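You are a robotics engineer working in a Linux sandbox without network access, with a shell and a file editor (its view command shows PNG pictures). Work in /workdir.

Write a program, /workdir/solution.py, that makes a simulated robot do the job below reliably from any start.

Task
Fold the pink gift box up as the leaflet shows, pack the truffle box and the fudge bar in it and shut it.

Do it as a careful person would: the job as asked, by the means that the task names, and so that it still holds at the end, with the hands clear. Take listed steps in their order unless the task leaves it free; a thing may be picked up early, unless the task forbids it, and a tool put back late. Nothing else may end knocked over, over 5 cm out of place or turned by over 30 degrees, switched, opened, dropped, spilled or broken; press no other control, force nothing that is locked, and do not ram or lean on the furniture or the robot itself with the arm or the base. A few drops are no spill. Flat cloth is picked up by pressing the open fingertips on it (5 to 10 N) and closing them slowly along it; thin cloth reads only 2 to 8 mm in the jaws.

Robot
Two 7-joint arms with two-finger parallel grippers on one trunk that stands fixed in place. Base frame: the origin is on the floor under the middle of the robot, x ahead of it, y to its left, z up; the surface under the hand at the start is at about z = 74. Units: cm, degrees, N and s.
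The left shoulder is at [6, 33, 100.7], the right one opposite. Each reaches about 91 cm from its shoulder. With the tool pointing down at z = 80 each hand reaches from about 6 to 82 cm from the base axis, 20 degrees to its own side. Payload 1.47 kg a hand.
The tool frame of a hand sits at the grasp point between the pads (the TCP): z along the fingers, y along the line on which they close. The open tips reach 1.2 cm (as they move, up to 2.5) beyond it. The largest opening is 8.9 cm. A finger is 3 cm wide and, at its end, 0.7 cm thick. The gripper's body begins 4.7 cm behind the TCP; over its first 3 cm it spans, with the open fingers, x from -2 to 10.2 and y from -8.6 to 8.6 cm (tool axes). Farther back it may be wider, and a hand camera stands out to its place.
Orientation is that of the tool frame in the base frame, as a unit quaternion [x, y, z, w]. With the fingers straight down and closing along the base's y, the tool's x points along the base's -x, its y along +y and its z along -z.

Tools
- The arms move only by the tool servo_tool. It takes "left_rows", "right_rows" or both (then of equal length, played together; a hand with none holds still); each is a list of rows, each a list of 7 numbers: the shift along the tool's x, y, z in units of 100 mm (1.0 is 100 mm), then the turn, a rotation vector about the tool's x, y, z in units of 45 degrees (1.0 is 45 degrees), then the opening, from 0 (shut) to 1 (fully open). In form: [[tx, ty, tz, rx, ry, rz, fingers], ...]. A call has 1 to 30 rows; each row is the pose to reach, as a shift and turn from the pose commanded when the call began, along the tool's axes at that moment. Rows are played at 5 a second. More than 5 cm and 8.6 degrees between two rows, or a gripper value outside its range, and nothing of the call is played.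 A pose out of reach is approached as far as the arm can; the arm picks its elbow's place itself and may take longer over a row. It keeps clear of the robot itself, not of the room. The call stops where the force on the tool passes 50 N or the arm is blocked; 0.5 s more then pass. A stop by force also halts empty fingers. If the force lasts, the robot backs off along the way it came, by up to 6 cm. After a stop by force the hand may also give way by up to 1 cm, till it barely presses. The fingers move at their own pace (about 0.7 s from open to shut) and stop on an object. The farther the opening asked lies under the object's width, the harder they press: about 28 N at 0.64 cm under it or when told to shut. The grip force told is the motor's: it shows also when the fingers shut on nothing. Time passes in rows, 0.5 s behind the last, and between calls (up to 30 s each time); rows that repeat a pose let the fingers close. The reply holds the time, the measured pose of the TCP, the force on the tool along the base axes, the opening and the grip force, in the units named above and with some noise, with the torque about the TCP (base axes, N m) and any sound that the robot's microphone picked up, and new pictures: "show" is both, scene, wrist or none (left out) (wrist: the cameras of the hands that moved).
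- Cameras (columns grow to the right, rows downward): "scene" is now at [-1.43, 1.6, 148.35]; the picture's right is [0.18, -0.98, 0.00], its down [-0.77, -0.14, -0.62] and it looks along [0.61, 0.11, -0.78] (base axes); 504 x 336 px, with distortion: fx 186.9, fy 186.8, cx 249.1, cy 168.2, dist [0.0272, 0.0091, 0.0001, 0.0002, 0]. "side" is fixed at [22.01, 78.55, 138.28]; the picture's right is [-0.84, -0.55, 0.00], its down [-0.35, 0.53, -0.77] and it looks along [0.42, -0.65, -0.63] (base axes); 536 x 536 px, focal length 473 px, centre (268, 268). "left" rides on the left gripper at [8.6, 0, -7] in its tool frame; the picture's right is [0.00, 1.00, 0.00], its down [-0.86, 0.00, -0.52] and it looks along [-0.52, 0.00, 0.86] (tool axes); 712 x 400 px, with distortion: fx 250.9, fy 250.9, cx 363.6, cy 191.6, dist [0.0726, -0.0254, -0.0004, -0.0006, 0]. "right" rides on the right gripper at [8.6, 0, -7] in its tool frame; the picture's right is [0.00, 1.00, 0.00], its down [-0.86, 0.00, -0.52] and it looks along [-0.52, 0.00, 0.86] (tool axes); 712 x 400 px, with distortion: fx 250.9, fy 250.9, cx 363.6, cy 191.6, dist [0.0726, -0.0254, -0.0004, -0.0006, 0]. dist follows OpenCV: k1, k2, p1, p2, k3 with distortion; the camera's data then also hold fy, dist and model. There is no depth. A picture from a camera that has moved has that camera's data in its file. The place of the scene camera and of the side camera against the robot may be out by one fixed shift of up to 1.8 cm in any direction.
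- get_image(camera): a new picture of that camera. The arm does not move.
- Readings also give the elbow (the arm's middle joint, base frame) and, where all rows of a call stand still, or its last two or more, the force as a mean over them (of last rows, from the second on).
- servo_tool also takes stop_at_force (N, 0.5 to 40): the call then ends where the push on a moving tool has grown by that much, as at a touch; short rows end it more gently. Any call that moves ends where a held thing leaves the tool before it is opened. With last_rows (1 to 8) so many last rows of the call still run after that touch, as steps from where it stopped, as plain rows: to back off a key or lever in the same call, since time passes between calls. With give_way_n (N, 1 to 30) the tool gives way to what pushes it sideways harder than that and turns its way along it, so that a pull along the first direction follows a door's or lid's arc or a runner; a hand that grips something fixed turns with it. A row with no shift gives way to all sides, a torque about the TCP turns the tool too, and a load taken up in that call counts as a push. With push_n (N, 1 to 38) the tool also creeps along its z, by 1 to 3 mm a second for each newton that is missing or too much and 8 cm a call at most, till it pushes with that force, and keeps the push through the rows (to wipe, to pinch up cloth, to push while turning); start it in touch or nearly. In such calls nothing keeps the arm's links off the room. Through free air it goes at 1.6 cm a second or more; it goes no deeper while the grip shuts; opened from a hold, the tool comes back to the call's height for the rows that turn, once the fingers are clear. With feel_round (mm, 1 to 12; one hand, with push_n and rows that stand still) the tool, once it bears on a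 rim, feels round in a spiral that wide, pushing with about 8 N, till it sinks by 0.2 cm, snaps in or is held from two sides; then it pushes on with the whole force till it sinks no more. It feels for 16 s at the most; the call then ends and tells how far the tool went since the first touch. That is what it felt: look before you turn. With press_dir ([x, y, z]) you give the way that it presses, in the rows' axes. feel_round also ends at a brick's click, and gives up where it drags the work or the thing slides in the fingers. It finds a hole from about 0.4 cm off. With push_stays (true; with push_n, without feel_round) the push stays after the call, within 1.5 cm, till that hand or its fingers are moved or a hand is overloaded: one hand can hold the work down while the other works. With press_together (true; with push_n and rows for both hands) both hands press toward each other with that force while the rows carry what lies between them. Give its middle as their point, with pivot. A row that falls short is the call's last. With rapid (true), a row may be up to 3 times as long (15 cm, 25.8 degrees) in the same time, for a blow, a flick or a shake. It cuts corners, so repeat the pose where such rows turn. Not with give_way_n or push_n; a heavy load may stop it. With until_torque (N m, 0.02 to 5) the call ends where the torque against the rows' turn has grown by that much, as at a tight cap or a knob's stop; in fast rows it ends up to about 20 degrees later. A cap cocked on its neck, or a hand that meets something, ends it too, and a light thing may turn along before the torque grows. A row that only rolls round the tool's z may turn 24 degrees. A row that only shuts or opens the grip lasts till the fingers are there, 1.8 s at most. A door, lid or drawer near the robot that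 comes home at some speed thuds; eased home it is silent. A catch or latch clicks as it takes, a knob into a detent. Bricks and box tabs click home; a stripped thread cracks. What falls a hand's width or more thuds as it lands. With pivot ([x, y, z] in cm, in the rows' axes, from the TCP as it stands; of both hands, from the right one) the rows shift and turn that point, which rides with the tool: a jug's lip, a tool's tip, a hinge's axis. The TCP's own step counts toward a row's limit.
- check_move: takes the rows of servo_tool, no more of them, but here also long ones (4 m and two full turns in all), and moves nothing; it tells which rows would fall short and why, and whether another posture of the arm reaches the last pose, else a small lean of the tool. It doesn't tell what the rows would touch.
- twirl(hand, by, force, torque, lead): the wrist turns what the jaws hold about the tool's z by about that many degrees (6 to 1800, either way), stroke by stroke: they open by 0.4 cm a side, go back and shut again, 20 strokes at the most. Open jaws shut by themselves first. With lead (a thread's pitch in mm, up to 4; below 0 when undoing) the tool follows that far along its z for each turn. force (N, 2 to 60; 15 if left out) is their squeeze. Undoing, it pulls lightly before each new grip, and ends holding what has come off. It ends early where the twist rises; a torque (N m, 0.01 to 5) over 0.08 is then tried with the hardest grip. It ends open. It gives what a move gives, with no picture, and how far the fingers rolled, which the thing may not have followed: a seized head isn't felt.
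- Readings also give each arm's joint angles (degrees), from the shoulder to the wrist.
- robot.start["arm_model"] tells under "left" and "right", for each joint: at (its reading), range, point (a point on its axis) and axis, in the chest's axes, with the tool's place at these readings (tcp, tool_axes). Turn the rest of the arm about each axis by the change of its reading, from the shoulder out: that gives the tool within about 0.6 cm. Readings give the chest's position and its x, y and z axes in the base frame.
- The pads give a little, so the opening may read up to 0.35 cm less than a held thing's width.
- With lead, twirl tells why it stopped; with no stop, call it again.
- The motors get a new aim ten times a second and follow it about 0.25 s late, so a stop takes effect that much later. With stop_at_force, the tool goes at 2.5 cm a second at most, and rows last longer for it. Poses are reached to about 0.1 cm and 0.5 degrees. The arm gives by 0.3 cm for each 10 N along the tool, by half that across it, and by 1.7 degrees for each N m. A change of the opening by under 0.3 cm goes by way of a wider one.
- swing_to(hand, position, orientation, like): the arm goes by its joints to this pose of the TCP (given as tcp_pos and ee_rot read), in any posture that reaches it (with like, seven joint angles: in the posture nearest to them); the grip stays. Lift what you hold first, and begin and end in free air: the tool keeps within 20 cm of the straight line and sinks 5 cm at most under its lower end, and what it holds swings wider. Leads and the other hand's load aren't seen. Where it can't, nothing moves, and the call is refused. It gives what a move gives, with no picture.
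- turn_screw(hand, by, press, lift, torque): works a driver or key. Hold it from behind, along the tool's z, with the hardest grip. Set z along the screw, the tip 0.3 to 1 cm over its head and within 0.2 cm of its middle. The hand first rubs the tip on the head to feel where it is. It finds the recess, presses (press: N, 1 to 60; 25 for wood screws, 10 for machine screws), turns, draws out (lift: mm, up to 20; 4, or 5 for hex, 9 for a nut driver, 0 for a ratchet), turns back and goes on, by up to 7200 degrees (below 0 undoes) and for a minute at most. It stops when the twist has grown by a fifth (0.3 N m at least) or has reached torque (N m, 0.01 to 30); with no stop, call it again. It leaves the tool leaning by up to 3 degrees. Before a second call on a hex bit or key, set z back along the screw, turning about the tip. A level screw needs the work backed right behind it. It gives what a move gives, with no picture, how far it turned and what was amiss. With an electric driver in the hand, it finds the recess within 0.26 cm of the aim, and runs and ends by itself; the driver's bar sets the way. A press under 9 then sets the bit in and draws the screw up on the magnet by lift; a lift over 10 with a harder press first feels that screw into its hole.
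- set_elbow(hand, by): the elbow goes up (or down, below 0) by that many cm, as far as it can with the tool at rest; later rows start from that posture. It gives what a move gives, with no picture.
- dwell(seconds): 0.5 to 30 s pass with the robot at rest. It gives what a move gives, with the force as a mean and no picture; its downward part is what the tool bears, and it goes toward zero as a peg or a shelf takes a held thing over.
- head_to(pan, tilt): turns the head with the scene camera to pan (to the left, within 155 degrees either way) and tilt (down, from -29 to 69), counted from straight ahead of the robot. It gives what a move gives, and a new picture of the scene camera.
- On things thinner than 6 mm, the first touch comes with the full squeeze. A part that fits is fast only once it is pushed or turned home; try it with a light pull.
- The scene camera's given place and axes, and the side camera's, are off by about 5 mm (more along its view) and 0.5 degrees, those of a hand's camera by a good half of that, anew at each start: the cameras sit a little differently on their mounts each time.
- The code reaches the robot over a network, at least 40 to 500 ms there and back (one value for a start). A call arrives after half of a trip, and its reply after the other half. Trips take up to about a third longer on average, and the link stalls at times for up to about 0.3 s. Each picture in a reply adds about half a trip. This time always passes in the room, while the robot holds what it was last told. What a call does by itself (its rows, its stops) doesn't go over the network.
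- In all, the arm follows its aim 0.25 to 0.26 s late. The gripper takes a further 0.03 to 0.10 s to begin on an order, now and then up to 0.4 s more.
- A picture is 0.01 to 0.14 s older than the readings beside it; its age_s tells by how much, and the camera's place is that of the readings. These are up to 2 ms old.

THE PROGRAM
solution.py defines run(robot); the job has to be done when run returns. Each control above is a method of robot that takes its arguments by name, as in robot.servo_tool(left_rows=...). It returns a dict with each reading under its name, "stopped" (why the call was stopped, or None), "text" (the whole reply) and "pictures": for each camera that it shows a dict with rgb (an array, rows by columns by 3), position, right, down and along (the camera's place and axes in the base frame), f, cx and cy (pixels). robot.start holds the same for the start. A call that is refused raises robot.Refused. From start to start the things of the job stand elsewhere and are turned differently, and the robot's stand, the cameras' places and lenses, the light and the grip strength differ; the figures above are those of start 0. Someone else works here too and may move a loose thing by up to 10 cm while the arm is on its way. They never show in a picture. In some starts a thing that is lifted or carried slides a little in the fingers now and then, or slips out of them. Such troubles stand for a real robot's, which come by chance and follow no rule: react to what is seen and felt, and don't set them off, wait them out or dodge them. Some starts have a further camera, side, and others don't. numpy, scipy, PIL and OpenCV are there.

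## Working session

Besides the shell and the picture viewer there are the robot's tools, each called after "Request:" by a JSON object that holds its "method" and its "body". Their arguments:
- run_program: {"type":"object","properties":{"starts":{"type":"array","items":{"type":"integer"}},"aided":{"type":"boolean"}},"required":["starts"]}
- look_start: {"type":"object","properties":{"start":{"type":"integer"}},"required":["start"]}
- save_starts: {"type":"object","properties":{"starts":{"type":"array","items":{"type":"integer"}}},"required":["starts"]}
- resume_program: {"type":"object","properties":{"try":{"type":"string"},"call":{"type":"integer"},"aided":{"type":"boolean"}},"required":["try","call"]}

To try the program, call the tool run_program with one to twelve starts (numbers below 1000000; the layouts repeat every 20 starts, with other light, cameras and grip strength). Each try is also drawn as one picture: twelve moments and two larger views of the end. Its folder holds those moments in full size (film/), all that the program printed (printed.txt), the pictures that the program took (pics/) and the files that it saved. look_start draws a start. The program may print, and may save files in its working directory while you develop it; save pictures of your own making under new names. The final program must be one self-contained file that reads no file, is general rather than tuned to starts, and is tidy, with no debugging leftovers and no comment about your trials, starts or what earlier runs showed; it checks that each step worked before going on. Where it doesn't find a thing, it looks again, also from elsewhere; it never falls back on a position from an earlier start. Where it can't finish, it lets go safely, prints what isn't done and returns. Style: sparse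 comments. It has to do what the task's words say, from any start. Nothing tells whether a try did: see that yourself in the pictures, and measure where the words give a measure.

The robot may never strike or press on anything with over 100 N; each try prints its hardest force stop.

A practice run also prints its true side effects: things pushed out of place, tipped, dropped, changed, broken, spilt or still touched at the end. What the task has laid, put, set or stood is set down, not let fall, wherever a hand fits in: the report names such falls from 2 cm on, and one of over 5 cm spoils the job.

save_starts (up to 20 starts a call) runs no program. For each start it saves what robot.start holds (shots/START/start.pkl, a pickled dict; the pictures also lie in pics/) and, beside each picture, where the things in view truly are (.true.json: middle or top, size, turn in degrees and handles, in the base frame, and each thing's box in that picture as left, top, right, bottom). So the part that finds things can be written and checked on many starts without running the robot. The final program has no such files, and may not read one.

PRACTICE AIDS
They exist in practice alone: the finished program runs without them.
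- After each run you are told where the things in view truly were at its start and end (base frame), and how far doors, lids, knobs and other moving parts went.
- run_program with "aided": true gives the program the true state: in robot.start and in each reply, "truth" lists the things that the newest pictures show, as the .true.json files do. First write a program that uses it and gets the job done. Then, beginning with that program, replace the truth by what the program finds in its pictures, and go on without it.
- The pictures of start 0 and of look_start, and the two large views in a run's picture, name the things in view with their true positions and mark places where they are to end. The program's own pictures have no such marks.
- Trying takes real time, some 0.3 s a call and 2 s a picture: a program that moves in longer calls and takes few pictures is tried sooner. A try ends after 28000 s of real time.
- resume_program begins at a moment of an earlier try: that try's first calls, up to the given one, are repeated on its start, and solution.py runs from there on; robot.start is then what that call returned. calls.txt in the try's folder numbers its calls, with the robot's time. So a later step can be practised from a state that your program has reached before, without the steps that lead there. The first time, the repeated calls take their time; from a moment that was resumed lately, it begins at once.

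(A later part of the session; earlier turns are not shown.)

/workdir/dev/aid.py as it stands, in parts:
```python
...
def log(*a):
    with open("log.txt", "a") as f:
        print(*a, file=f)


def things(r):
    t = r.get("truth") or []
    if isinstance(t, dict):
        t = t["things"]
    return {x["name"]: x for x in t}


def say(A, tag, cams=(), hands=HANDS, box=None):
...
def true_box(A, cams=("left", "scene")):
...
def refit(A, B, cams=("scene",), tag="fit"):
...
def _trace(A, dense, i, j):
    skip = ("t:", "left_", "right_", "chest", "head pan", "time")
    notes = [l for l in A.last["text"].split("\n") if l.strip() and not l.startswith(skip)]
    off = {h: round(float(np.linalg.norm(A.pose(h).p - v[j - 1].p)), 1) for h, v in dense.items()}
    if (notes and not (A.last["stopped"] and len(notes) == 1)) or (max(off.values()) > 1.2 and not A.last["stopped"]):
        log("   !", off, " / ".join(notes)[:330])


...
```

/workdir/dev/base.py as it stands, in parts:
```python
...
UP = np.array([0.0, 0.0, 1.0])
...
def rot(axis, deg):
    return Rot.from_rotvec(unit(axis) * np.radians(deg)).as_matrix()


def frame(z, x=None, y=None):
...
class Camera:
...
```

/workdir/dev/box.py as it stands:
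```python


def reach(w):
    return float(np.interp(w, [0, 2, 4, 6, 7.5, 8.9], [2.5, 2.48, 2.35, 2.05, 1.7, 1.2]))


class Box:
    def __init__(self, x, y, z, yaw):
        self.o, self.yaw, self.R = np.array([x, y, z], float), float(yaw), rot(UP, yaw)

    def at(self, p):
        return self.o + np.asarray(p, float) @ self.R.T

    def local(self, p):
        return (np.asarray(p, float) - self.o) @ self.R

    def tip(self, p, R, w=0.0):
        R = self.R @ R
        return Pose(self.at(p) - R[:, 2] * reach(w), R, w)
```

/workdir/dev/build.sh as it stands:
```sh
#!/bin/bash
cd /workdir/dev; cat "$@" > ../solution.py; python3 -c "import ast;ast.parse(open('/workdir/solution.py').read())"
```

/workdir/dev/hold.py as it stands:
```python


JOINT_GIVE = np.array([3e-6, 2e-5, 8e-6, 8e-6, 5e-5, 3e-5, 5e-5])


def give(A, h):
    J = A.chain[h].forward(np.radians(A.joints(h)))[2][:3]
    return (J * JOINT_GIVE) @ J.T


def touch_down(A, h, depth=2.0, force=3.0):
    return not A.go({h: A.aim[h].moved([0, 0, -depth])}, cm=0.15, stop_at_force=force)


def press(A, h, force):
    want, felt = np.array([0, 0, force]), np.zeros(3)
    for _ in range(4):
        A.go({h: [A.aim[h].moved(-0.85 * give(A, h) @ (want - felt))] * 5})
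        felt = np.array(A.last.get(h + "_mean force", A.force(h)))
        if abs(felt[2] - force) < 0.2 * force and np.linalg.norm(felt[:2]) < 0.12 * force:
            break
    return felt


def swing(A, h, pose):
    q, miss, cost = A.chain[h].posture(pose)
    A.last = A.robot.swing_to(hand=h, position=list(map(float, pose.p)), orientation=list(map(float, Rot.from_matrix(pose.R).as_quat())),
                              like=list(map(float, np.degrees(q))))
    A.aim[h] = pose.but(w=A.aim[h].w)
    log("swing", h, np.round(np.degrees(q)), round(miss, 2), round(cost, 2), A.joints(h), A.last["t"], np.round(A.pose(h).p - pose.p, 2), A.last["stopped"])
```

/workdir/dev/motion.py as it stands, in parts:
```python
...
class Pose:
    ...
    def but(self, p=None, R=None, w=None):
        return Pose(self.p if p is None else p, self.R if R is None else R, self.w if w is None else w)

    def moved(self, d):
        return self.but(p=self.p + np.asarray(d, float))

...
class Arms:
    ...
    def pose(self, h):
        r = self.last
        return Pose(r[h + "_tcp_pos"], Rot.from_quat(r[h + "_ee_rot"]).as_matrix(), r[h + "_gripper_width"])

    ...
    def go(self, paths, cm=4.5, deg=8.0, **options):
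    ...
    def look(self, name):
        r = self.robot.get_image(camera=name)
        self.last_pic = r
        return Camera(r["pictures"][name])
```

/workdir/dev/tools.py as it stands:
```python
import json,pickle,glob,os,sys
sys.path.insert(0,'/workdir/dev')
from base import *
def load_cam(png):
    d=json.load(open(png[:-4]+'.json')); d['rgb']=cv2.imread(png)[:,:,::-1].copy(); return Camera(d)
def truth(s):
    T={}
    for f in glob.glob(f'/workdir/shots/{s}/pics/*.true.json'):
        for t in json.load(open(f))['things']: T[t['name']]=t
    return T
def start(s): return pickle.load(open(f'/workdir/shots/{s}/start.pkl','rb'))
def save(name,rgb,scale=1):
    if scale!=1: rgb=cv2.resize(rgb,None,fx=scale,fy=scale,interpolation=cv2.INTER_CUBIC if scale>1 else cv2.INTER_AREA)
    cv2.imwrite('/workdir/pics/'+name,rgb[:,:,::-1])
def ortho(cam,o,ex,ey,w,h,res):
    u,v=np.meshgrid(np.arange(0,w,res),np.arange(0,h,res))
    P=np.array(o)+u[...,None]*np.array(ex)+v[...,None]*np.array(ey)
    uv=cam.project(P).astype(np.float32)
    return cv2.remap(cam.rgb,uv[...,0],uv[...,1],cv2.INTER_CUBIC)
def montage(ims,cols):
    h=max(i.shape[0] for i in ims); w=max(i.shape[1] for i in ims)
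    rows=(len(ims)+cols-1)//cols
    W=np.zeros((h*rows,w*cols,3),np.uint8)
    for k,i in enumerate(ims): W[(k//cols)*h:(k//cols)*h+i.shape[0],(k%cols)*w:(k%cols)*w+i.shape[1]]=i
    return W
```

Request:
{"method": "run_program", "body": {"starts": [7], "aided": true}}

```text
start 7: the program ran to its end; ended at 118 s after 73 calls; force stops 0; side effects: none; picture: runs/015_start7/film.png
truly, at the start (base frame, cm): pink gift box middle [48.2, 17.1, 74.1], turned -87.0 degrees; truffle box middle [61.8, -11.3, 76.1], turned 131.0 degrees; pink gift box inside top [48.6, 17.2, 74.3], turned -87.0 degrees; fudge bar middle [54.0, -19.0, 76.1], turned 138.0 degrees; pink gift box left front ear middle [37.7, 30.0, 74.1], turned to -0.0 degrees (shut 90.0, open 0.0); pink gift box left outer wall middle [47.4, 31.1, 74.1], turned to 0.0 degrees (shut 90.0, open 0.0); pink gift box right inner wall middle [49.5, -3.7, 74.1], turned to 0.0 degrees (shut 90.0, open 0.0); pink gift box left wall top middle [47.2, 34.6, 74.1], turned to 0.0 degrees (shut 90.0, open 0.0); marble slab middle [57.9, -15.2, 74.6], turned 135.0 degrees; pink gift box front wall middle [38.4, 16.6, 74.1], turned to 0.0 degrees (shut 90.0, open 0.0); pink gift box left inner wall middle [47.0, 38.0, 74.1], turned to 0.0 degrees (shut 90.0, open 0.0); pink gift box right wall top middle [49.3, -0.3, 74.1], turned to 0.0 degrees (shut 90.0, open 0.0); pink gift box left back ear middle [57.1, 31.2, 74.1], turned to 0.0 degrees (shut 90.0, open 0.0); pink gift box right front ear middle [39.4, 3.1, 74.1], turned to -0.0 degrees (shut 90.0, open 0.0); pink gift box right outer wall middle [49.0, 3.2, 74.1], turned to 0.0 degrees (shut 90.0, open 0.0); pink gift box back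 wall middle [58.0, 17.7, 74.1], turned to -0.0 degrees (shut 90.0, open 0.0)
truly, at the end (base frame, cm): pink gift box middle [48.9, 17.2, 74.1], turned -89.0 degrees; truffle box middle [61.8, -11.3, 76.1], turned 131.0 degrees; pink gift box inside top [49.3, 17.2, 74.3], turned -89.0 degrees; fudge bar middle [54.0, -19.0, 76.1], turned 138.0 degrees; pink gift box front wall middle [39.1, 17.0, 74.2], turned to 0.6 degrees (shut 90.0, open 0.0); pink gift box back wall middle [58.7, 17.4, 74.1], turned to -0.0 degrees (shut 90.0, open 0.0); pink gift box left front ear middle [38.9, 30.5, 74.2], turned to -0.0 degrees (shut 90.0, open 0.0); pink gift box right outer wall middle [49.1, 3.2, 74.2], turned to 0.0 degrees (shut 90.0, open 0.0); pink gift box right back ear middle [58.8, 3.9, 74.2], turned to 0.0 degrees (shut 90.0, open 0.0); pink gift box right wall top middle [49.2, -0.3, 74.2], turned to -0.0 degrees (shut 90.0, open 0.0); pink gift box right front ear middle [39.4, 3.5, 74.2], turned to -0.0 degrees (shut 90.0, open 0.0); pink gift box left outer wall middle [48.6, 31.2, 74.2], turned to 0.0 degrees (shut 90.0, open 0.0); pink gift box left back ear middle [58.3, 30.8, 74.2], turned to 0.0 degrees (shut 90.0, open 0.0); pink gift box right inner wall middle [49.3, -3.7, 74.2], turned to -0.0 degrees (shut 90.0, open 0.0); pink gift box lid middle [68.3, 17.6, 74.1], turned to 0.0 degrees (shut 90.0, open 0.0); pink gift box left wall top middle [48.5, 34.7, 74.2], turned to -0.0 degrees (shut 90.0, open 0.0)
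truly, parts that move: pink gift box left front ear turns from 90 (shut) to 0 (open) degrees: -0 at the start, -0 to -0 on the way, -0 at the end; pink gift box left outer wall turns from 90 (shut) to 0 (open) degrees: 0 at the start, 0 to 0.1 on the way, 0 at the end; pink gift box right inner wall turns from 90 (shut) to 0 (open) degrees: 0 at the start, 0 to 0 on the way, -0 at the end; pink gift box left wall top turns from 90 (shut) to 0 (open) degrees: 0 at the start, 0 to 0 on the way, -0 at the end; pink gift box front wall turns from 90 (shut) to 0 (open) degrees: 0 at the start, 0 to 14.5 on the way, 0.6 at the end; pink gift box left inner wall turns from 90 (shut) to 0 (open) degrees: 0 at the start, 0 to 0 on the way, 0 at the end; pink gift box right wall top turns from 90 (shut) to 0 (open) degrees: 0 at the start, 0 to 0 on the way, -0 at the end; pink gift box left back ear turns from 90 (shut) to 0 (open) degrees: 0 at the start, 0 to 0 on the way, 0 at the end
```

```bash
cd /workdir/dev; ./lg 1 330
```

```text
== 015_start7/
fit [-0.02  0.01] 0.4
swing right [ 36.  22.   5.  98.  38.  44. -77.] 0.0 0.09 [ 36.   22.4   5.2  97.8  37.4  44.  -76.9] 2.4 [-0.06  0.   -0.01] None
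swing left [ 25. -34.   0. 148.  -0.  68.  33.] 0.0 0.06 [ 24.2 -34.2   1.1 147.6   0.3  68.5  32.4] 7.0 [-0.02 -0.01  0.05] None
   ! {'left': 0.3, 'right': 0.3} left joints allow a turn about the tool's z of: [210.0, -150.0] / right joints allow a turn about the tool's z of: [280.0, -150.0]
   ! {'left': 1.3} left joints allow a turn about the tool's z of: [210.0, -140.0] / stopped in row 7 (left hand): the force on the tool changed by as much as was asked; the commanded pose now lies on the row's line, as far along as the tool got
table c[ -1.68 -14.02   0.06] f[0. 0. 0.] |  |  stopped in row 7 (left hand): the force on the tool changed 
   ! {'left': 0.1} left joints allow a turn about the tool's z of: [210.0, -140.0]
   ! {'right': 1.3} right joints allow a turn about the tool's z of: [280.0, -150.0] / stopped in row 8 (right hand): the force on the tool changed by as much as was asked; the commanded pose now lies on the row's line, as far along as the tool got
after touch [-0.07  0.04] 0.0
   ! {'right': 1.6} right joints allow a turn about the tool's z of: [280.0, -150.0]
   ! {'right': 1.7} right joints allow a turn about the tool's z of: [280.0, -150.0]
   ! {'right': 1.8} right joints allow a turn about the tool's z of: [280.0, -150.0]
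   ! {'right': 1.8} right joints allow a turn about the tool's z of: [280.0, -150.0]
0.05008493952622928 [ 0.82  1.14 18.69]
after press [0. 0.] 0.0
   ! {'left': 0.5} left joints allow a turn about the tool's z of: [210.0, -140.0]
touch c[ -1.66 -12.91   0.1 ] f[ 0.8 -9.1  4.8] |  |  box[48.2, 17.2, 74.1] y-87.0 t0 
   ! {'left': 0.4} left joints allow a turn about the tool's z of: [200.0, -150.0]
lift 2 c[ -1.74 -12.82   0.16] f[ 1.  -6.9 -0. ] |  | F=0 box[48.3, 17.2, 74.1] y-87.0 t0 
   ! {'left': 0.4} left joints allow a turn about the tool's z of: [200.0, -150.0]
lift 4.5 c[ -1.75 -12.79   0.36] f[ 0.8 -5.6 -0.5] |  | F=2 box[48.3, 17.2, 74.1] y-87.0 t0 
   ! {'left': 0.4} left joints allow a turn about the tool's z of: [190.0, -160.0]
lift 7 c[ -1.75 -12.76   0.66] f[ 0.1 -5.7 -0.6] |  | F=4 box[48.4, 17.2, 74.1] y-87.0 t0 
   ! {'left': 0.4} left joints allow a turn about the tool's z of: [190.0, -170.0]
yaw 0 c[ -1.77 -12.77   0.71] f[ 0.7 -5.6 -1.2] |  | F=5 box[48.4, 17.2, 74.1] y-87.0 t0 
   ! {'left': 0.4} left joints allow a turn about the tool's z of: [190.0, -170.0]
yaw -4 c[ -7.71 -12.69   0.75] f[-0.8 -4.7 -1.3] |  | F=4 box[48.4, 17.2, 74.1] y-87.0 t0 
   ! {'left': 0.4} left joints allow a turn about the tool's z of: [240.0, -180.0]
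up 10 c[ -7.71 -12.62   1.08] f[-1.7 -4.5 -1.6] |  | F=7 box[48.4, 17.2, 74.1] y-87.0 t0 
   ! {'left': 0.4} left joints allow a turn about the tool's z of: [250.0, -190.0]
up 13 c[ -7.68 -12.56   1.27] f[-2.  -4.9 -2.4] |  | F=8 box[48.5, 17.2, 74.1] y-88.0 t0 
   ! {'left': 0.4} left joints allow a turn about the tool's z of: [360.0, -320.0]
up 16 c[ -7.73 -12.42   1.64] f[-1.9 -4.9 -2.2] |  | F=11 box[48.6, 17.2, 74.1] y-88.0 t0 
   ! {'left': 0.4} left joints allow a turn about the tool's z of: [40.0, -160.0]
up 20 c[ -7.68 -12.27   2.02] f[-1.6 -5.3 -3.2] |  | F=14 box[48.7, 17.2, 74.1] y-88.0 t0 
   ! {'left': 0.8} left joints allow a turn about the tool's z of: [0.0, -160.0] / stops so far: 1 / stopped in row 1 (left hand): the arm was blocked (arm near the robot's body); the commanded pose is now the measured one
to 30 None |  | F=1 box[48.8, 17.2, 74.1] y-89.0 t0 stopped in row 1 (left hand): the arm was blocked (arm near 
   ! {'left': 0.6} left joints allow a turn about the tool's z of: [0.0, -160.0] / stops so far: 2 / stopped in row 1 (left hand): the arm was blocked (arm near the robot's body); the commanded pose is now the measured one
back None |  | F=1 box[48.8, 17.2, 74.1] y-89.0 t0 stopped in row 1 (left hand): the arm was blocked (arm near 
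   ! {'left': 1.9} left joints allow a turn about the tool's z of: [0.0, -160.0] / stops so far: 3 / stopped in row 1 (left hand): the arm was blocked (arm near the robot's body); the commanded pose is now the measured one
to 40 None |  | F=1 box[48.8, 17.2, 74.1] y-89.0 t0 stopped in row 1 (left hand): the arm was blocked (arm near 
   ! {'left': 0.6} left joints allow a turn about the tool's z of: [0.0, -160.0] / stops so far: 4 / stopped in row 1 (left hand): the arm was blocked (arm near the robot's body); the commanded pose is now the measured one
back None |  | F=1 box[48.8, 17.2, 74.1] y-89.0 t0 stopped in row 1 (left hand): the arm was blocked (arm near 
   ! {'left': 3.0} left joints allow a turn about the tool's z of: [0.0, -160.0] / stops so far: 5 / stopped in row 1 (left hand): the arm was blocked (arm near the robot's body); the commanded pose is now the measured one
to 50 None |  | F=1 box[48.8, 17.2, 74.1] y-89.0 t0 stopped in row 1 (left hand): the arm was blocked (arm near 
   ! {'left': 0.6} left joints allow a turn about the tool's z of: [0.0, -160.0] / stops so far: 6 / stopped in row 1 (left hand): the arm was blocked (arm near the robot's body); the commanded pose is now the measured one
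back None |  | F=1 box[48.8, 17.2, 74.1] y-89.0 t0 stopped in row 1 (left hand): the arm was blocked (arm near 
   ! {'left': 4.1} left joints allow a turn about the tool's z of: [0.0, -160.0] / stops so far: 7 / stopped in row 1 (left hand): the arm was blocked (arm near the robot's body); the commanded pose is now the measured one
to 60 None |  | F=1 box[48.8, 17.2, 74.1] y-89.0 t0 stopped in row 1 (left hand): the arm was blocked (arm near 
   ! {'left': 0.6} left joints allow a turn about the tool's z of: [0.0, -160.0] / stops so far: 8 / stopped in row 1 (left hand): the arm was blocked (arm near the robot's body); the commanded pose is now the measured one
back None |  | F=1 box[48.8, 17.2, 74.1] y-89.0 t0 stopped in row 1 (left hand): the arm was blocked (arm near 
   ! {'left': 5.1} left joints allow a turn about the tool's z of: [0.0, -160.0] / stops so far: 9 / stopped in row 1 (left hand): the arm was blocked (arm near the robot's body); the commanded pose is now the measured one
to 75 None |  | F=1 box[48.8, 17.2, 74.1] y-89.0 t0 stopped in row 1 (left hand): the arm was blocked (arm near 
   ! {'left': 0.6} left joints allow a turn about the tool's z of: [0.0, -160.0] / stops so far: 10 / stopped in row 1 (left hand): the arm was blocked (arm near the robot's body); the commanded pose is now the measured one
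back None |  | F=1 box[48.8, 17.2, 74.1] y-89.0 t0 stopped in row 1 (left hand): the arm was blocked (arm near 
   ! {'left': 6.2} left joints allow a turn about the tool's z of: [0.0, -160.0] / stops so far: 11 / stopped in row 1 (left hand): the arm was blocked (arm near the robot's body); the commanded pose is now the measured one
to 90 None |  | F=1 box[48.8, 17.2, 74.1] y-89.0 t0 stopped in row 1 (left hand): the arm was blocked (arm near 
   ! {'left': 0.5} left joints allow a turn about the tool's z of: [0.0, -160.0] / stops so far: 12 / stopped in row 1 (left hand): the arm was blocked (arm near the robot's body); the commanded pose is now the measured one
back None |  | F=1 box[48.8, 17.2, 74.1] y-89.0 t0 stopped in row 1 (left hand): the arm was blocked (arm near 
   ! {'left': 7.3} left joints allow a turn about the tool's z of: [0.0, -160.0] / stops so far: 13 / stopped in row 1 (left hand): the arm was blocked (arm near the robot's body); the commanded pose is now the measured one
to 105 None |  | F=1 box[48.8, 17.2, 74.1] y-89.0 t0 stopped in row 1 (left hand): the arm was blocked (arm near 
   ! {'left': 3.9} left joints allow a turn about the tool's z of: [140.0, -170.0] / stops so far: 14 / stopped in row 13 (left hand): the arm was blocked (arm near the robot's body); the commanded pose is now the measured one
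back None |  | F=1 box[48.8, 17.2, 74.2] y-89.0 t0 stopped in row 13 (left hand): the arm was blocked (arm near
   ! {'left': 0.1} left joints allow a turn about the tool's z of: [130.0, -220.0] / stops so far: 14
to 120 [0.09, 0.05, -0.07] |  | F=1 box[48.9, 17.2, 74.2] y-89.0 t0 
   ! {'left': 0.0} left joints allow a turn about the tool's z of: [170.0, -10.0] / stops so far: 14
back [-0.26, 0.02, -0.08] |  | F=1 box[48.9, 17.2, 74.2] y-89.0 t0 
later |  | F=1 box[48.9, 17.2, 74.1] y-89.0 t0 
later |  | F=1 box[48.9, 17.2, 74.1] y-89.0 t0 
   ! {'left': 0.1, 'right': 1.6} left joints allow a turn about the tool's z of: [110.0, -310.0] / right joints allow a turn about the tool's z of: [270.0, -150.0] / stops so far: 14
```

```bash
cd /workdir/dev
python3 - <<'EOF'
s=open('aid.py').read()
s=s.replace('skip = ("t:", "left_",','skip = ("stops so far", "left joints allow", "right joints allow", "t:", "left_",')
s=s.replace('''if (notes and not (A.last["stopped"] and len(notes) == 1)) or (max(off.values()) > 1.2 and not A.last["stopped"]):''','''notes = [n for n in notes if "by as much as was asked" not in n]
    if notes or (max(off.values()) > 2.2 and not A.last["stopped"]):''')
s=s.replace('" / ".join(notes)[:330]','" / ".join(notes)[:200]')
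open('aid.py','w').write(s)
s=open('hold.py').read()
s=s[:s.index('    log("swing"')]
open('hold.py','w').write(s)
EOF
cat > e6.py <<'EOF'


def run(robot):
    A = Arms(robot)
    B = refit(A, true_box(A), ("left", "scene"))
    h, k = "right", "left"
    RH = frame([0, -0.57, -0.82], x=[0, -1, 0])
    W = 4.5
    out = np.array([0, -1.0, 0])
    hinge = np.array([4.6, -6.65, 0])
    R0 = frame([0, 0, -1], x=-out)
    Y = R0[:, 1]
    def blade(s, z, pitch, roll, yaw, pt, w=W):
        R = rot(np.cross(Y, -out), yaw) @ rot(np.cross(Y, UP), roll) @ rot(np.cross(UP, out), pitch) @ R0
        p = hinge + out * s + UP * z + Y * pt[1] - R @ np.array([pt[0], pt[1], reach(w) - pt[2]])
        return Pose(B.at(p), B.R @ R, w)
    def mean():
        return np.round(B.R.T @ A.last.get(h + "_mean force", np.zeros(3)), 1)
    e = W / 2 + 0.7
    C1, C2 = (1.5, e, 0), (1.5, -e, 0.6)
    L = 6.3
    RH = frame([0, -0.64, -0.77], x=[0, -1, 0])
    swing(A, k, B.tip([4, 2, 22], RH))
    swing(A, h, blade(L + 8, 20, -1.5, -1.5, 4, C1))
    A.go({h: blade(L + 1.0, 0.8, -1.5, -1.5, 4, C1), k: B.tip([-2, 2, 2], frame([0, -0.64, -0.77], x=[-1, 0, 0]) @ np.eye(3) if False else RH)})
    touch_down(A, h)
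    z0 = 0.8 + A.pose(h).p[2] - blade(L + 1.0, 0.8, -1.5, -1.5, 4, C1).p[2]
    hinge[2] = z0 + 0.13
    A.go({h: blade(L + 1.0, 0.1, -1.5, -1.5, 4, C1)})
    touch_down(A, k)
    log(z0, press(A, k, 19))
    B = refit(A, B, ("left", "right"), "after press")
    def arc(a, over):
        r = np.radians(a)
        return L * np.cos(r) - over, L * np.sin(r)
    over = 0.5
    path = [blade(L + d, 0, -1.5, -1.5, 4, C1) for d in (0.3, 0, -over / 2, -over)]
    path += [blade(*arc(a, over), -1.5, -1.5 + 7.5 * a / 8, 4, C1) for a in (3, 6, 8)]
    path += [blade(*arc(8, over), 0, 6, 0, C1), blade(*arc(8, over), 0, 6, -4, C2)]
    path += [blade(*arc(a, over), b, 6, -4, C2) for a, b in ((12, 7), (16, 14), (20, 21), (25, 28))]
    A.go({h: path + [path[-1]] * 3})
    say(A, "scoop %s" % mean(), [h], [], box=B)
    if things(A.last_pic)["pink gift box front wall"]["now"] < 10:
        return
    B = refit(A, B, ("left", "right"), "after scoop")
    C3 = (1.5, 0, 1.0)
    def q(a):
        r = np.radians(a)
        return blade(*arc(a, 0.1), 30, 0, 0, C3) if a <= 60 else blade(5 * np.cos(r) + .15, 5 * np.sin(r), 30, 0, 0, (1.5, 0, 0))
    for top in (30, 40, 50, 60, 75, 90, 105, 120):
        A.go({h: [q(a) for a in np.arange(25, top, 5)] + [q(top)] * 6})
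        say(A, "to %d %s" % (top, mean()), [h], [], box=B)
        A.go({h: [q(a) for a in np.arange(top, 24, -5)] + [q(25)] * 5})
        say(A, "back %s" % mean(), [h], [], box=B)
    A.last = robot.dwell(seconds=20)
    say(A, "later", [h], [], box=B)
    A.last = robot.dwell(seconds=30)
    say(A, "later", [h, "side"], [], box=B)
    A.go({h: A.aim[h].moved([0, -5, 15]), k: A.aim[k].moved([0, 5, 15])})
EOF
./build.sh base.py kin.py motion.py box.py hold.py aid.py e6.py
```

```text
(no output)
```

Request:
{"method": "run_program", "body": {"starts": [12], "aided": true}}

```text
start 12: the program ran to its end; ended at 151 s after 56 calls; force stops 0; side effects: none; picture: runs/016_start12/film.png
truly, at the start (base frame, cm): pink gift box middle [43.0, 17.3, 74.1], turned 8.0 degrees; truffle box middle [41.6, -28.4, 76.1], turned 84.0 degrees; pink gift box inside top [42.9, 17.7, 74.3], turned 8.0 degrees; fudge bar middle [30.6, -27.8, 76.1], turned 90.0 degrees; marble slab middle [36.1, -28.1, 74.6], turned 87.0 degrees; pink gift box front wall middle [44.3, 7.6, 74.1], turned to 0.0 degrees (shut 90.0, open 0.0); pink gift box back wall middle [41.6, 27.1, 74.1], turned to -0.0 degrees (shut 90.0, open 0.0); pink gift box right outer wall middle [56.8, 19.2, 74.1], turned to 0.0 degrees (shut 90.0, open 0.0); pink gift box left outer wall middle [29.1, 15.4, 74.1], turned to 0.0 degrees (shut 90.0, open 0.0); pink gift box right front ear middle [57.6, 9.6, 74.1], turned to -0.0 degrees (shut 90.0, open 0.0); pink gift box left front ear middle [30.9, 5.9, 74.1], turned to -0.0 degrees (shut 90.0, open 0.0); pink gift box right back ear middle [55.0, 28.8, 74.1], turned to 0.0 degrees (shut 90.0, open 0.0); pink gift box left back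 ear middle [28.3, 25.1, 74.1], turned to 0.0 degrees (shut 90.0, open 0.0); pink gift box right wall top middle [60.3, 19.7, 74.1], turned to 0.0 degrees (shut 90.0, open 0.0); pink gift box left wall top middle [25.6, 14.9, 74.1], turned to 0.0 degrees (shut 90.0, open 0.0); pink gift box lid middle [40.3, 36.6, 74.1], turned to 0.0 degrees (shut 90.0, open 0.0)
truly, at the end (base frame, cm): pink gift box middle [42.9, 17.9, 74.1], turned 11.0 degrees; truffle box middle [41.6, -28.4, 76.1], turned 84.0 degrees; pink gift box inside top [42.8, 18.3, 74.3], turned 11.0 degrees; fudge bar middle [30.6, -27.8, 76.1], turned 90.0 degrees; pink gift box back wall middle [41.1, 27.6, 74.2], turned to 0.0 degrees (shut 90.0, open 0.0); pink gift box front wall middle [44.4, 10.0, 77.0], turned to 63.7 degrees (shut 90.0, open 0.0); pink gift box lid middle [39.3, 37.1, 74.2], turned to -0.0 degrees (shut 90.0, open 0.0); pink gift box left back ear middle [27.9, 25.0, 74.2], turned to 0.0 degrees (shut 90.0, open 0.0); pink gift box right front ear middle [57.6, 12.6, 76.9], turned to -0.0 degrees (shut 90.0, open 0.0); pink gift box left outer wall middle [29.2, 15.4, 74.2], turned to 0.0 degrees (shut 90.0, open 0.0); pink gift box right back ear middle [54.4, 29.9, 74.2], turned to 0.0 degrees (shut 90.0, open 0.0); pink gift box left lid wing middle [27.5, 35.0, 74.2], turned to 0.0 degrees (shut 90.0, open 0.0); pink gift box left front ear middle [31.1, 7.6, 76.9], turned to -0.0 degrees (shut 90.0, open 0.0); pink gift box left wall top middle [25.7, 14.7, 74.2], turned to -0.0 degrees (shut 90.0, open 0.0); pink gift box right outer wall middle [56.7, 20.5, 74.2], turned to 0.0 degrees (shut 90.0, open 0.0); pink gift box right lid wing middle [51.2, 39.4, 74.2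], turned to 0.0 degrees (shut 90.0, open 0.0)
truly, parts that move: pink gift box front wall turns from 90 (shut) to 0 (open) degrees: 0 at the start, 0 to 117.1 on the way, 63.7 at the end; pink gift box back wall turns from 90 (shut) to 0 (open) degrees: -0 at the start, -0 to -0 on the way, 0 at the end; pink gift box right outer wall turns from 90 (shut) to 0 (open) degrees: 0 at the start, 0 to 0 on the way, 0 at the end; pink gift box left outer wall turns from 90 (shut) to 0 (open) degrees: 0 at the start, 0 to 0.1 on the way, 0 at the end; pink gift box right front ear turns from 90 (shut) to 0 (open) degrees: -0 at the start, -0 to -0 on the way, -0 at the end; pink gift box left front ear turns from 90 (shut) to 0 (open) degrees: -0 at the start, -0 to -0 on the way, -0 at the end; pink gift box right back ear turns from 90 (shut) to 0 (open) degrees: 0 at the start, 0 to 0 on the way, 0 at the end; pink gift box left back ear turns from 90 (shut) to 0 (open) degrees: 0 at the start, 0 to 0 on the way, 0 at the end
```

```bash
cd /workdir/dev; ./lg 1 260
```

```text
== 016_start12/
fit [-0.02  0.02] -0.1
0.08008493952623041 [ 2.99 -1.02 16.23]
after press [-0.   -0.01] -0.1
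scoop [ 1.3 -7.4 -2. ] |  | F=22 box[43.0, 17.7, 74.1] y9.0 t0 
after scoop [0.04 0.42] 1.4
to 30 [-0.2 -9.8 -0.5] |  | F=25 box[43.0, 18.0, 74.1] y10.0 t0 
back [ 0.8 -7.1 -0.1] |  | F=21 box[43.0, 18.0, 74.1] y10.0 t0 
to 40 [ -0.7 -10.8   2. ] |  | F=36 box[43.0, 18.0, 74.1] y11.0 t0 
back [ 0.7 -5.9  0.6] |  | F=22 box[43.0, 18.1, 74.1] y11.0 t0 
to 50 [ 1.  -5.5 -0.3] |  | F=48 box[43.0, 18.1, 74.1] y11.0 t0 
back [ 0.3 -0.6 -0.1] |  | F=25 box[43.0, 18.0, 74.1] y11.0 t0 
to 60 [-0.7 -3.8 -1.2] |  | F=58 box[43.0, 18.0, 74.1] y11.0 t0 
back [-0.  -0.4  0. ] |  | F=29 box[43.0, 18.0, 74.1] y11.0 t0 
to 75 [-0.  -4.6 -0.3] |  | F=70 box[43.0, 18.0, 74.1] y11.0 t0 
back [ 0.2 -0.1 -0. ] |  | F=36 box[43.0, 18.0, 74.1] y11.0 t0 
to 90 [ 0.  -3.8  0.7] |  | F=84 box[43.0, 18.0, 74.1] y11.0 t0 
back [0.2 0.  0.2] |  | F=44 box[43.0, 18.0, 74.1] y11.0 t0 
to 105 [-1.3 -3.8  2.7] |  | F=100 box[43.0, 18.0, 74.1] y11.0 t0 
back [-0.1  0.2 -0.1] |  | F=54 box[43.0, 18.0, 74.1] y11.0 t0 
to 120 [ 0.1 -2.1  3.6] |  | F=117 box[43.0, 18.0, 74.1] y11.0 t0 
back [-0.1 -0.3 -0.1] |  | F=64 box[43.0, 18.0, 74.1] y11.0 t0 
later |  | F=64 box[43.0, 18.0, 74.1] y11.0 t0 
later |  | F=64 box[43.0, 17.9, 74.1] y11.0 t0 
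```

```bash
cd /workdir/dev
cat > e7.py <<'EOF'


def run(robot):
    A = Arms(robot)
    c = Camera(robot.start["pictures"]["side"])
    z = c.R[:, 1]
    for w in (0, 8.9):
        for x in (c.R[:, 0], -c.R[:, 2]):
            R = frame(z, x=x)
            try:
                swing(A, "left", Pose(c.pos + 44 * c.R[:, 2] + 8 * z, R, w))
            except robot.Refused as e:
                log("refused", e)
                continue
            A.go({"left": [A.aim["left"].but(w=w)] * 5})
            A.look("side")
            log("photo", w, A.last["left_tcp_pos"], A.last["left_ee_rot"])
    A.go({"left": [A.aim["left"].but(w=4.5)] * 5})
    A.look("side")
    log("photo", 4.5, A.last["left_tcp_pos"], A.last["left_ee_rot"])
EOF
./build.sh base.py kin.py motion.py box.py hold.py aid.py e7.py
```

```text
(no output)
```

Request:
{"method": "run_program", "body": {"starts": [0], "aided": true}}

```text
start 0: the program ran to its end; ended at 33 s after 14 calls; force stops 0; side effects: none; picture: runs/017_start0/film.png
truly, at the start (base frame, cm): pink gift box middle [53.9, 31.4, 74.1], turned -119.0 degrees; truffle box middle [66.0, -7.1, 76.1], turned 136.0 degrees; pink gift box inside top [54.2, 31.2, 74.3], turned -119.0 degrees; fudge bar middle [58.9, -15.5, 76.1], turned 143.0 degrees; marble slab middle [62.5, -11.3, 74.6], turned 139.0 degrees; pink gift box right front ear middle [38.9, 24.3, 74.1], turned to -0.0 degrees (shut 90.0, open 0.0); pink gift box right inner wall middle [43.7, 13.1, 74.1], turned to 0.0 degrees (shut 90.0, open 0.0); pink gift box front wall middle [45.3, 36.2, 74.1], turned to 0.0 degrees (shut 90.0, open 0.0); pink gift box right outer wall middle [47.0, 19.2, 74.1], turned to 0.0 degrees (shut 90.0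, open 0.0); pink gift box right wall top middle [45.4, 16.1, 74.1], turned to 0.0 degrees (shut 90.0, open 0.0); pink gift box right back ear middle [55.7, 14.9, 74.1], turned to 0.0 degrees (shut 90.0, open 0.0); pink gift box right lid wing middle [65.1, 11.3, 74.1], turned to 0.0 degrees (shut 90.0, open 0.0); pink gift box left front ear middle [52.0, 47.9, 74.1], turned to -0.0 degrees (shut 90.0, open 0.0); pink gift box back wall middle [62.4, 26.6, 74.1], turned to -0.0 degrees (shut 90.0, open 0.0); pink gift box left outer wall middle [60.7, 43.6, 74.1], turned to 0.0 degrees (shut 90.0, open 0.0)
truly, at the end (base frame, cm): pink gift box middle [53.9, 31.4, 74.1], turned -119.0 degrees; truffle box middle [66.0, -7.1, 76.1], turned 136.0 degrees; pink gift box inside top [54.2, 31.2, 74.3], turned -119.0 degrees; fudge bar middle [58.9, -15.5, 76.1], turned 143.0 degrees; marble slab middle [62.5, -11.3, 74.6], turned 139.0 degrees; pink gift box left front ear middle [52.0, 47.9, 74.1], turned to -0.0 degrees (shut 90.0, open 0.0); pink gift box right inner wall middle [43.7, 13.1, 74.1], turned to 0.0 degrees (shut 90.0, open 0.0); pink gift box front wall middle [45.3, 36.2, 74.1], turned to 0.0 degrees (shut 90.0, open 0.0); pink gift box right wall top middle [45.4, 16.1, 74.1], turned to 0.0 degrees (shut 90.0, open 0.0); pink gift box right back ear middle [55.7, 14.9, 74.1], turned to 0.0 degrees (shut 90.0, open 0.0); pink gift box right outer wall middle [47.0, 19.2, 74.1], turned to 0.0 degrees (shut 90.0, open 0.0); pink gift box right lid wing middle [65.1, 11.3, 74.1], turned to 0.0 degrees (shut 90.0, open 0.0); pink gift box left outer wall middle [60.7, 43.6, 74.1], turned to 0.0 degrees (shut 90.0, open 0.0); pink gift box left wall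 top middle [62.4, 46.7, 74.1], turned to 0.0 degrees (shut 90.0, open 0.0); pink gift box left inner wall middle [64.1, 49.7, 74.1], turned to 0.0 degrees (shut 90.0, open 0.0); pink gift box right front ear middle [38.9, 24.3, 74.1], turned to -0.0 degrees (shut 90.0, open 0.0)
truly, parts that move: pink gift box right front ear turns from 90 (shut) to 0 (open) degrees: -0 at the start, -0 to -0 on the way, -0 at the end; pink gift box right inner wall turns from 90 (shut) to 0 (open) degrees: 0 at the start, 0 to 0 on the way, 0 at the end; pink gift box front wall turns from 90 (shut) to 0 (open) degrees: 0 at the start, 0 to 0 on the way, 0 at the end; pink gift box right outer wall turns from 90 (shut) to 0 (open) degrees: 0 at the start, 0 to 0 on the way, 0 at the end; pink gift box right wall top turns from 90 (shut) to 0 (open) degrees: 0 at the start, 0 to 0 on the way, 0 at the end; pink gift box right back ear turns from 90 (shut) to 0 (open) degrees: 0 at the start, 0 to 0 on the way, 0 at the end; pink gift box right lid wing turns from 90 (shut) to 0 (open) degrees: 0 at the start, 0 to 0 on the way, 0 at the end; pink gift box left front ear turns from 90 (shut) to 0 (open) degrees: -0 at the start, -0 to -0 on the way, -0 at the end
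```

```bash
cd /workdir/dev; ./lg 1 260; ls ../runs/017*/pics
```

```text
== 017_start0/
photo 0 [37.81, 54.32, 104.17] [-0.268, 0.902, 0.324, -0.095]
photo 0 [37.79, 54.32, 104.18] [0.449, 0.828, 0.158, -0.297]
photo 8.9 [37.79, 54.27, 104.15] [-0.268, 0.903, 0.322, -0.096]
photo 8.9 [37.78, 54.33, 104.19] [0.447, 0.828, 0.16, -0.298]
photo 4.5 [37.79, 54.33, 104.19] [0.447, 0.828, 0.16, -0.298]
000_left.json
000_left.png
000_right.json
000_right.png
000_scene.json
000_scene.png
000_side.json
000_side.png
003_side.json
003_side.png
007_side.json
007_side.png
011_side.json
011_side.png
015_side.json
015_side.png
017_side.json
017_side.png
```

```bash
cd /workdir/dev; cat > /tmp/hp.py <<'EOF'
import sys; sys.path.insert(0,'/workdir/dev')
from tools import *
d='/workdir/runs/017_start0/'
L=[l for l in open(d+'log.txt') if l.startswith('photo')]
ims=[]
for l,n in zip(L,(3,7,11,15,17)):
    p=np.array(eval(l[l.index('['):l.index(']')+1])); q=eval(l[l.rindex('['):])
    R=Rot.from_quat(q).as_matrix(); c=load_cam(d+'pics/%03d_side.png'%n)
    ex=R[:,0] if abs(R[:,0]@c.R[:,0])>.7 else R[:,1]
    res=0.075
    im=ortho(c,p-13*ex-30*R[:,2],ex,R[:,2],26,35,res)
    im=np.clip(255*(im/255.)**0.6,0,255).astype(np.uint8)
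    for k in range(-12,13,2):
        x=int((k+13)/res); cv2.line(im,(x,im.shape[0]-8),(x,im.shape[0]),(255,0,0),1)
        if k%4==0: cv2.putText(im,str(k),(x-6,im.shape[0]-12),0,.35,(255,0,0),1)
    for k in range(-28,5,2):
        y=int((k+30)/res); cv2.line(im,(0,y),(8,y),(255,0,0),1); cv2.putText(im,str(k),(10,y+4),0,.35,(255,0,0),1)
    cv2.drawMarker(im,(int(13/res),int(30/res)),(0,255,0),0,8)
    ims.append(im)
save('hand.png',montage([ims[0],ims[1],ims[4],ims[3]],4))
EOF
python3 /tmp/hp.py
```

```text
(no output)
```

View /workdir/pics/hand.png

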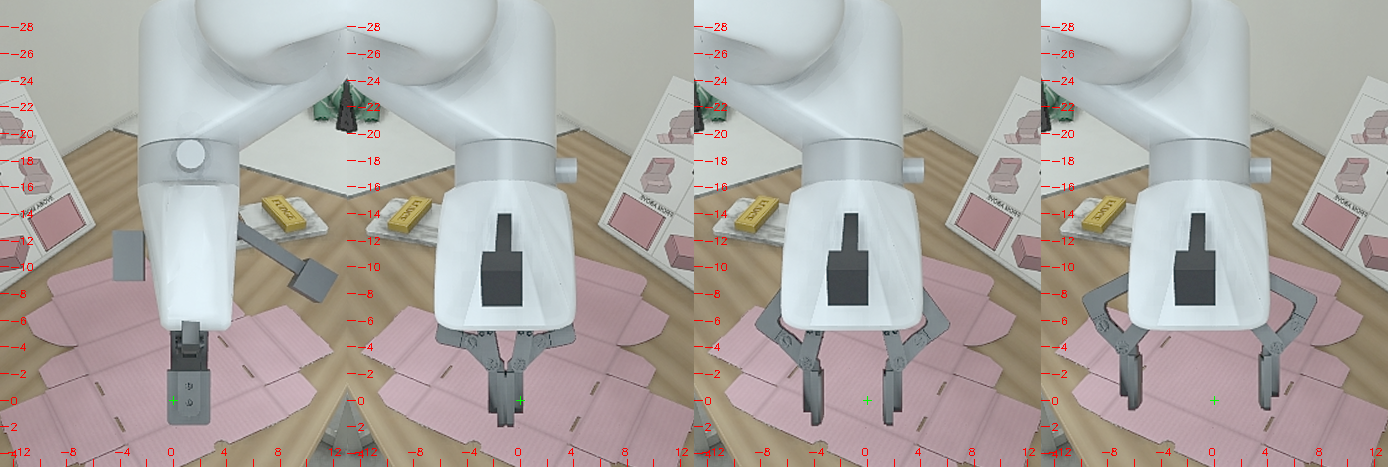

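```bash
cd /workdir/dev
python3 -c "
import cv2
i=cv2.imread('/workdir/pics/ortho_all.png'); print(i.shape)"
```

```text
(1152, 2000, 3)
```

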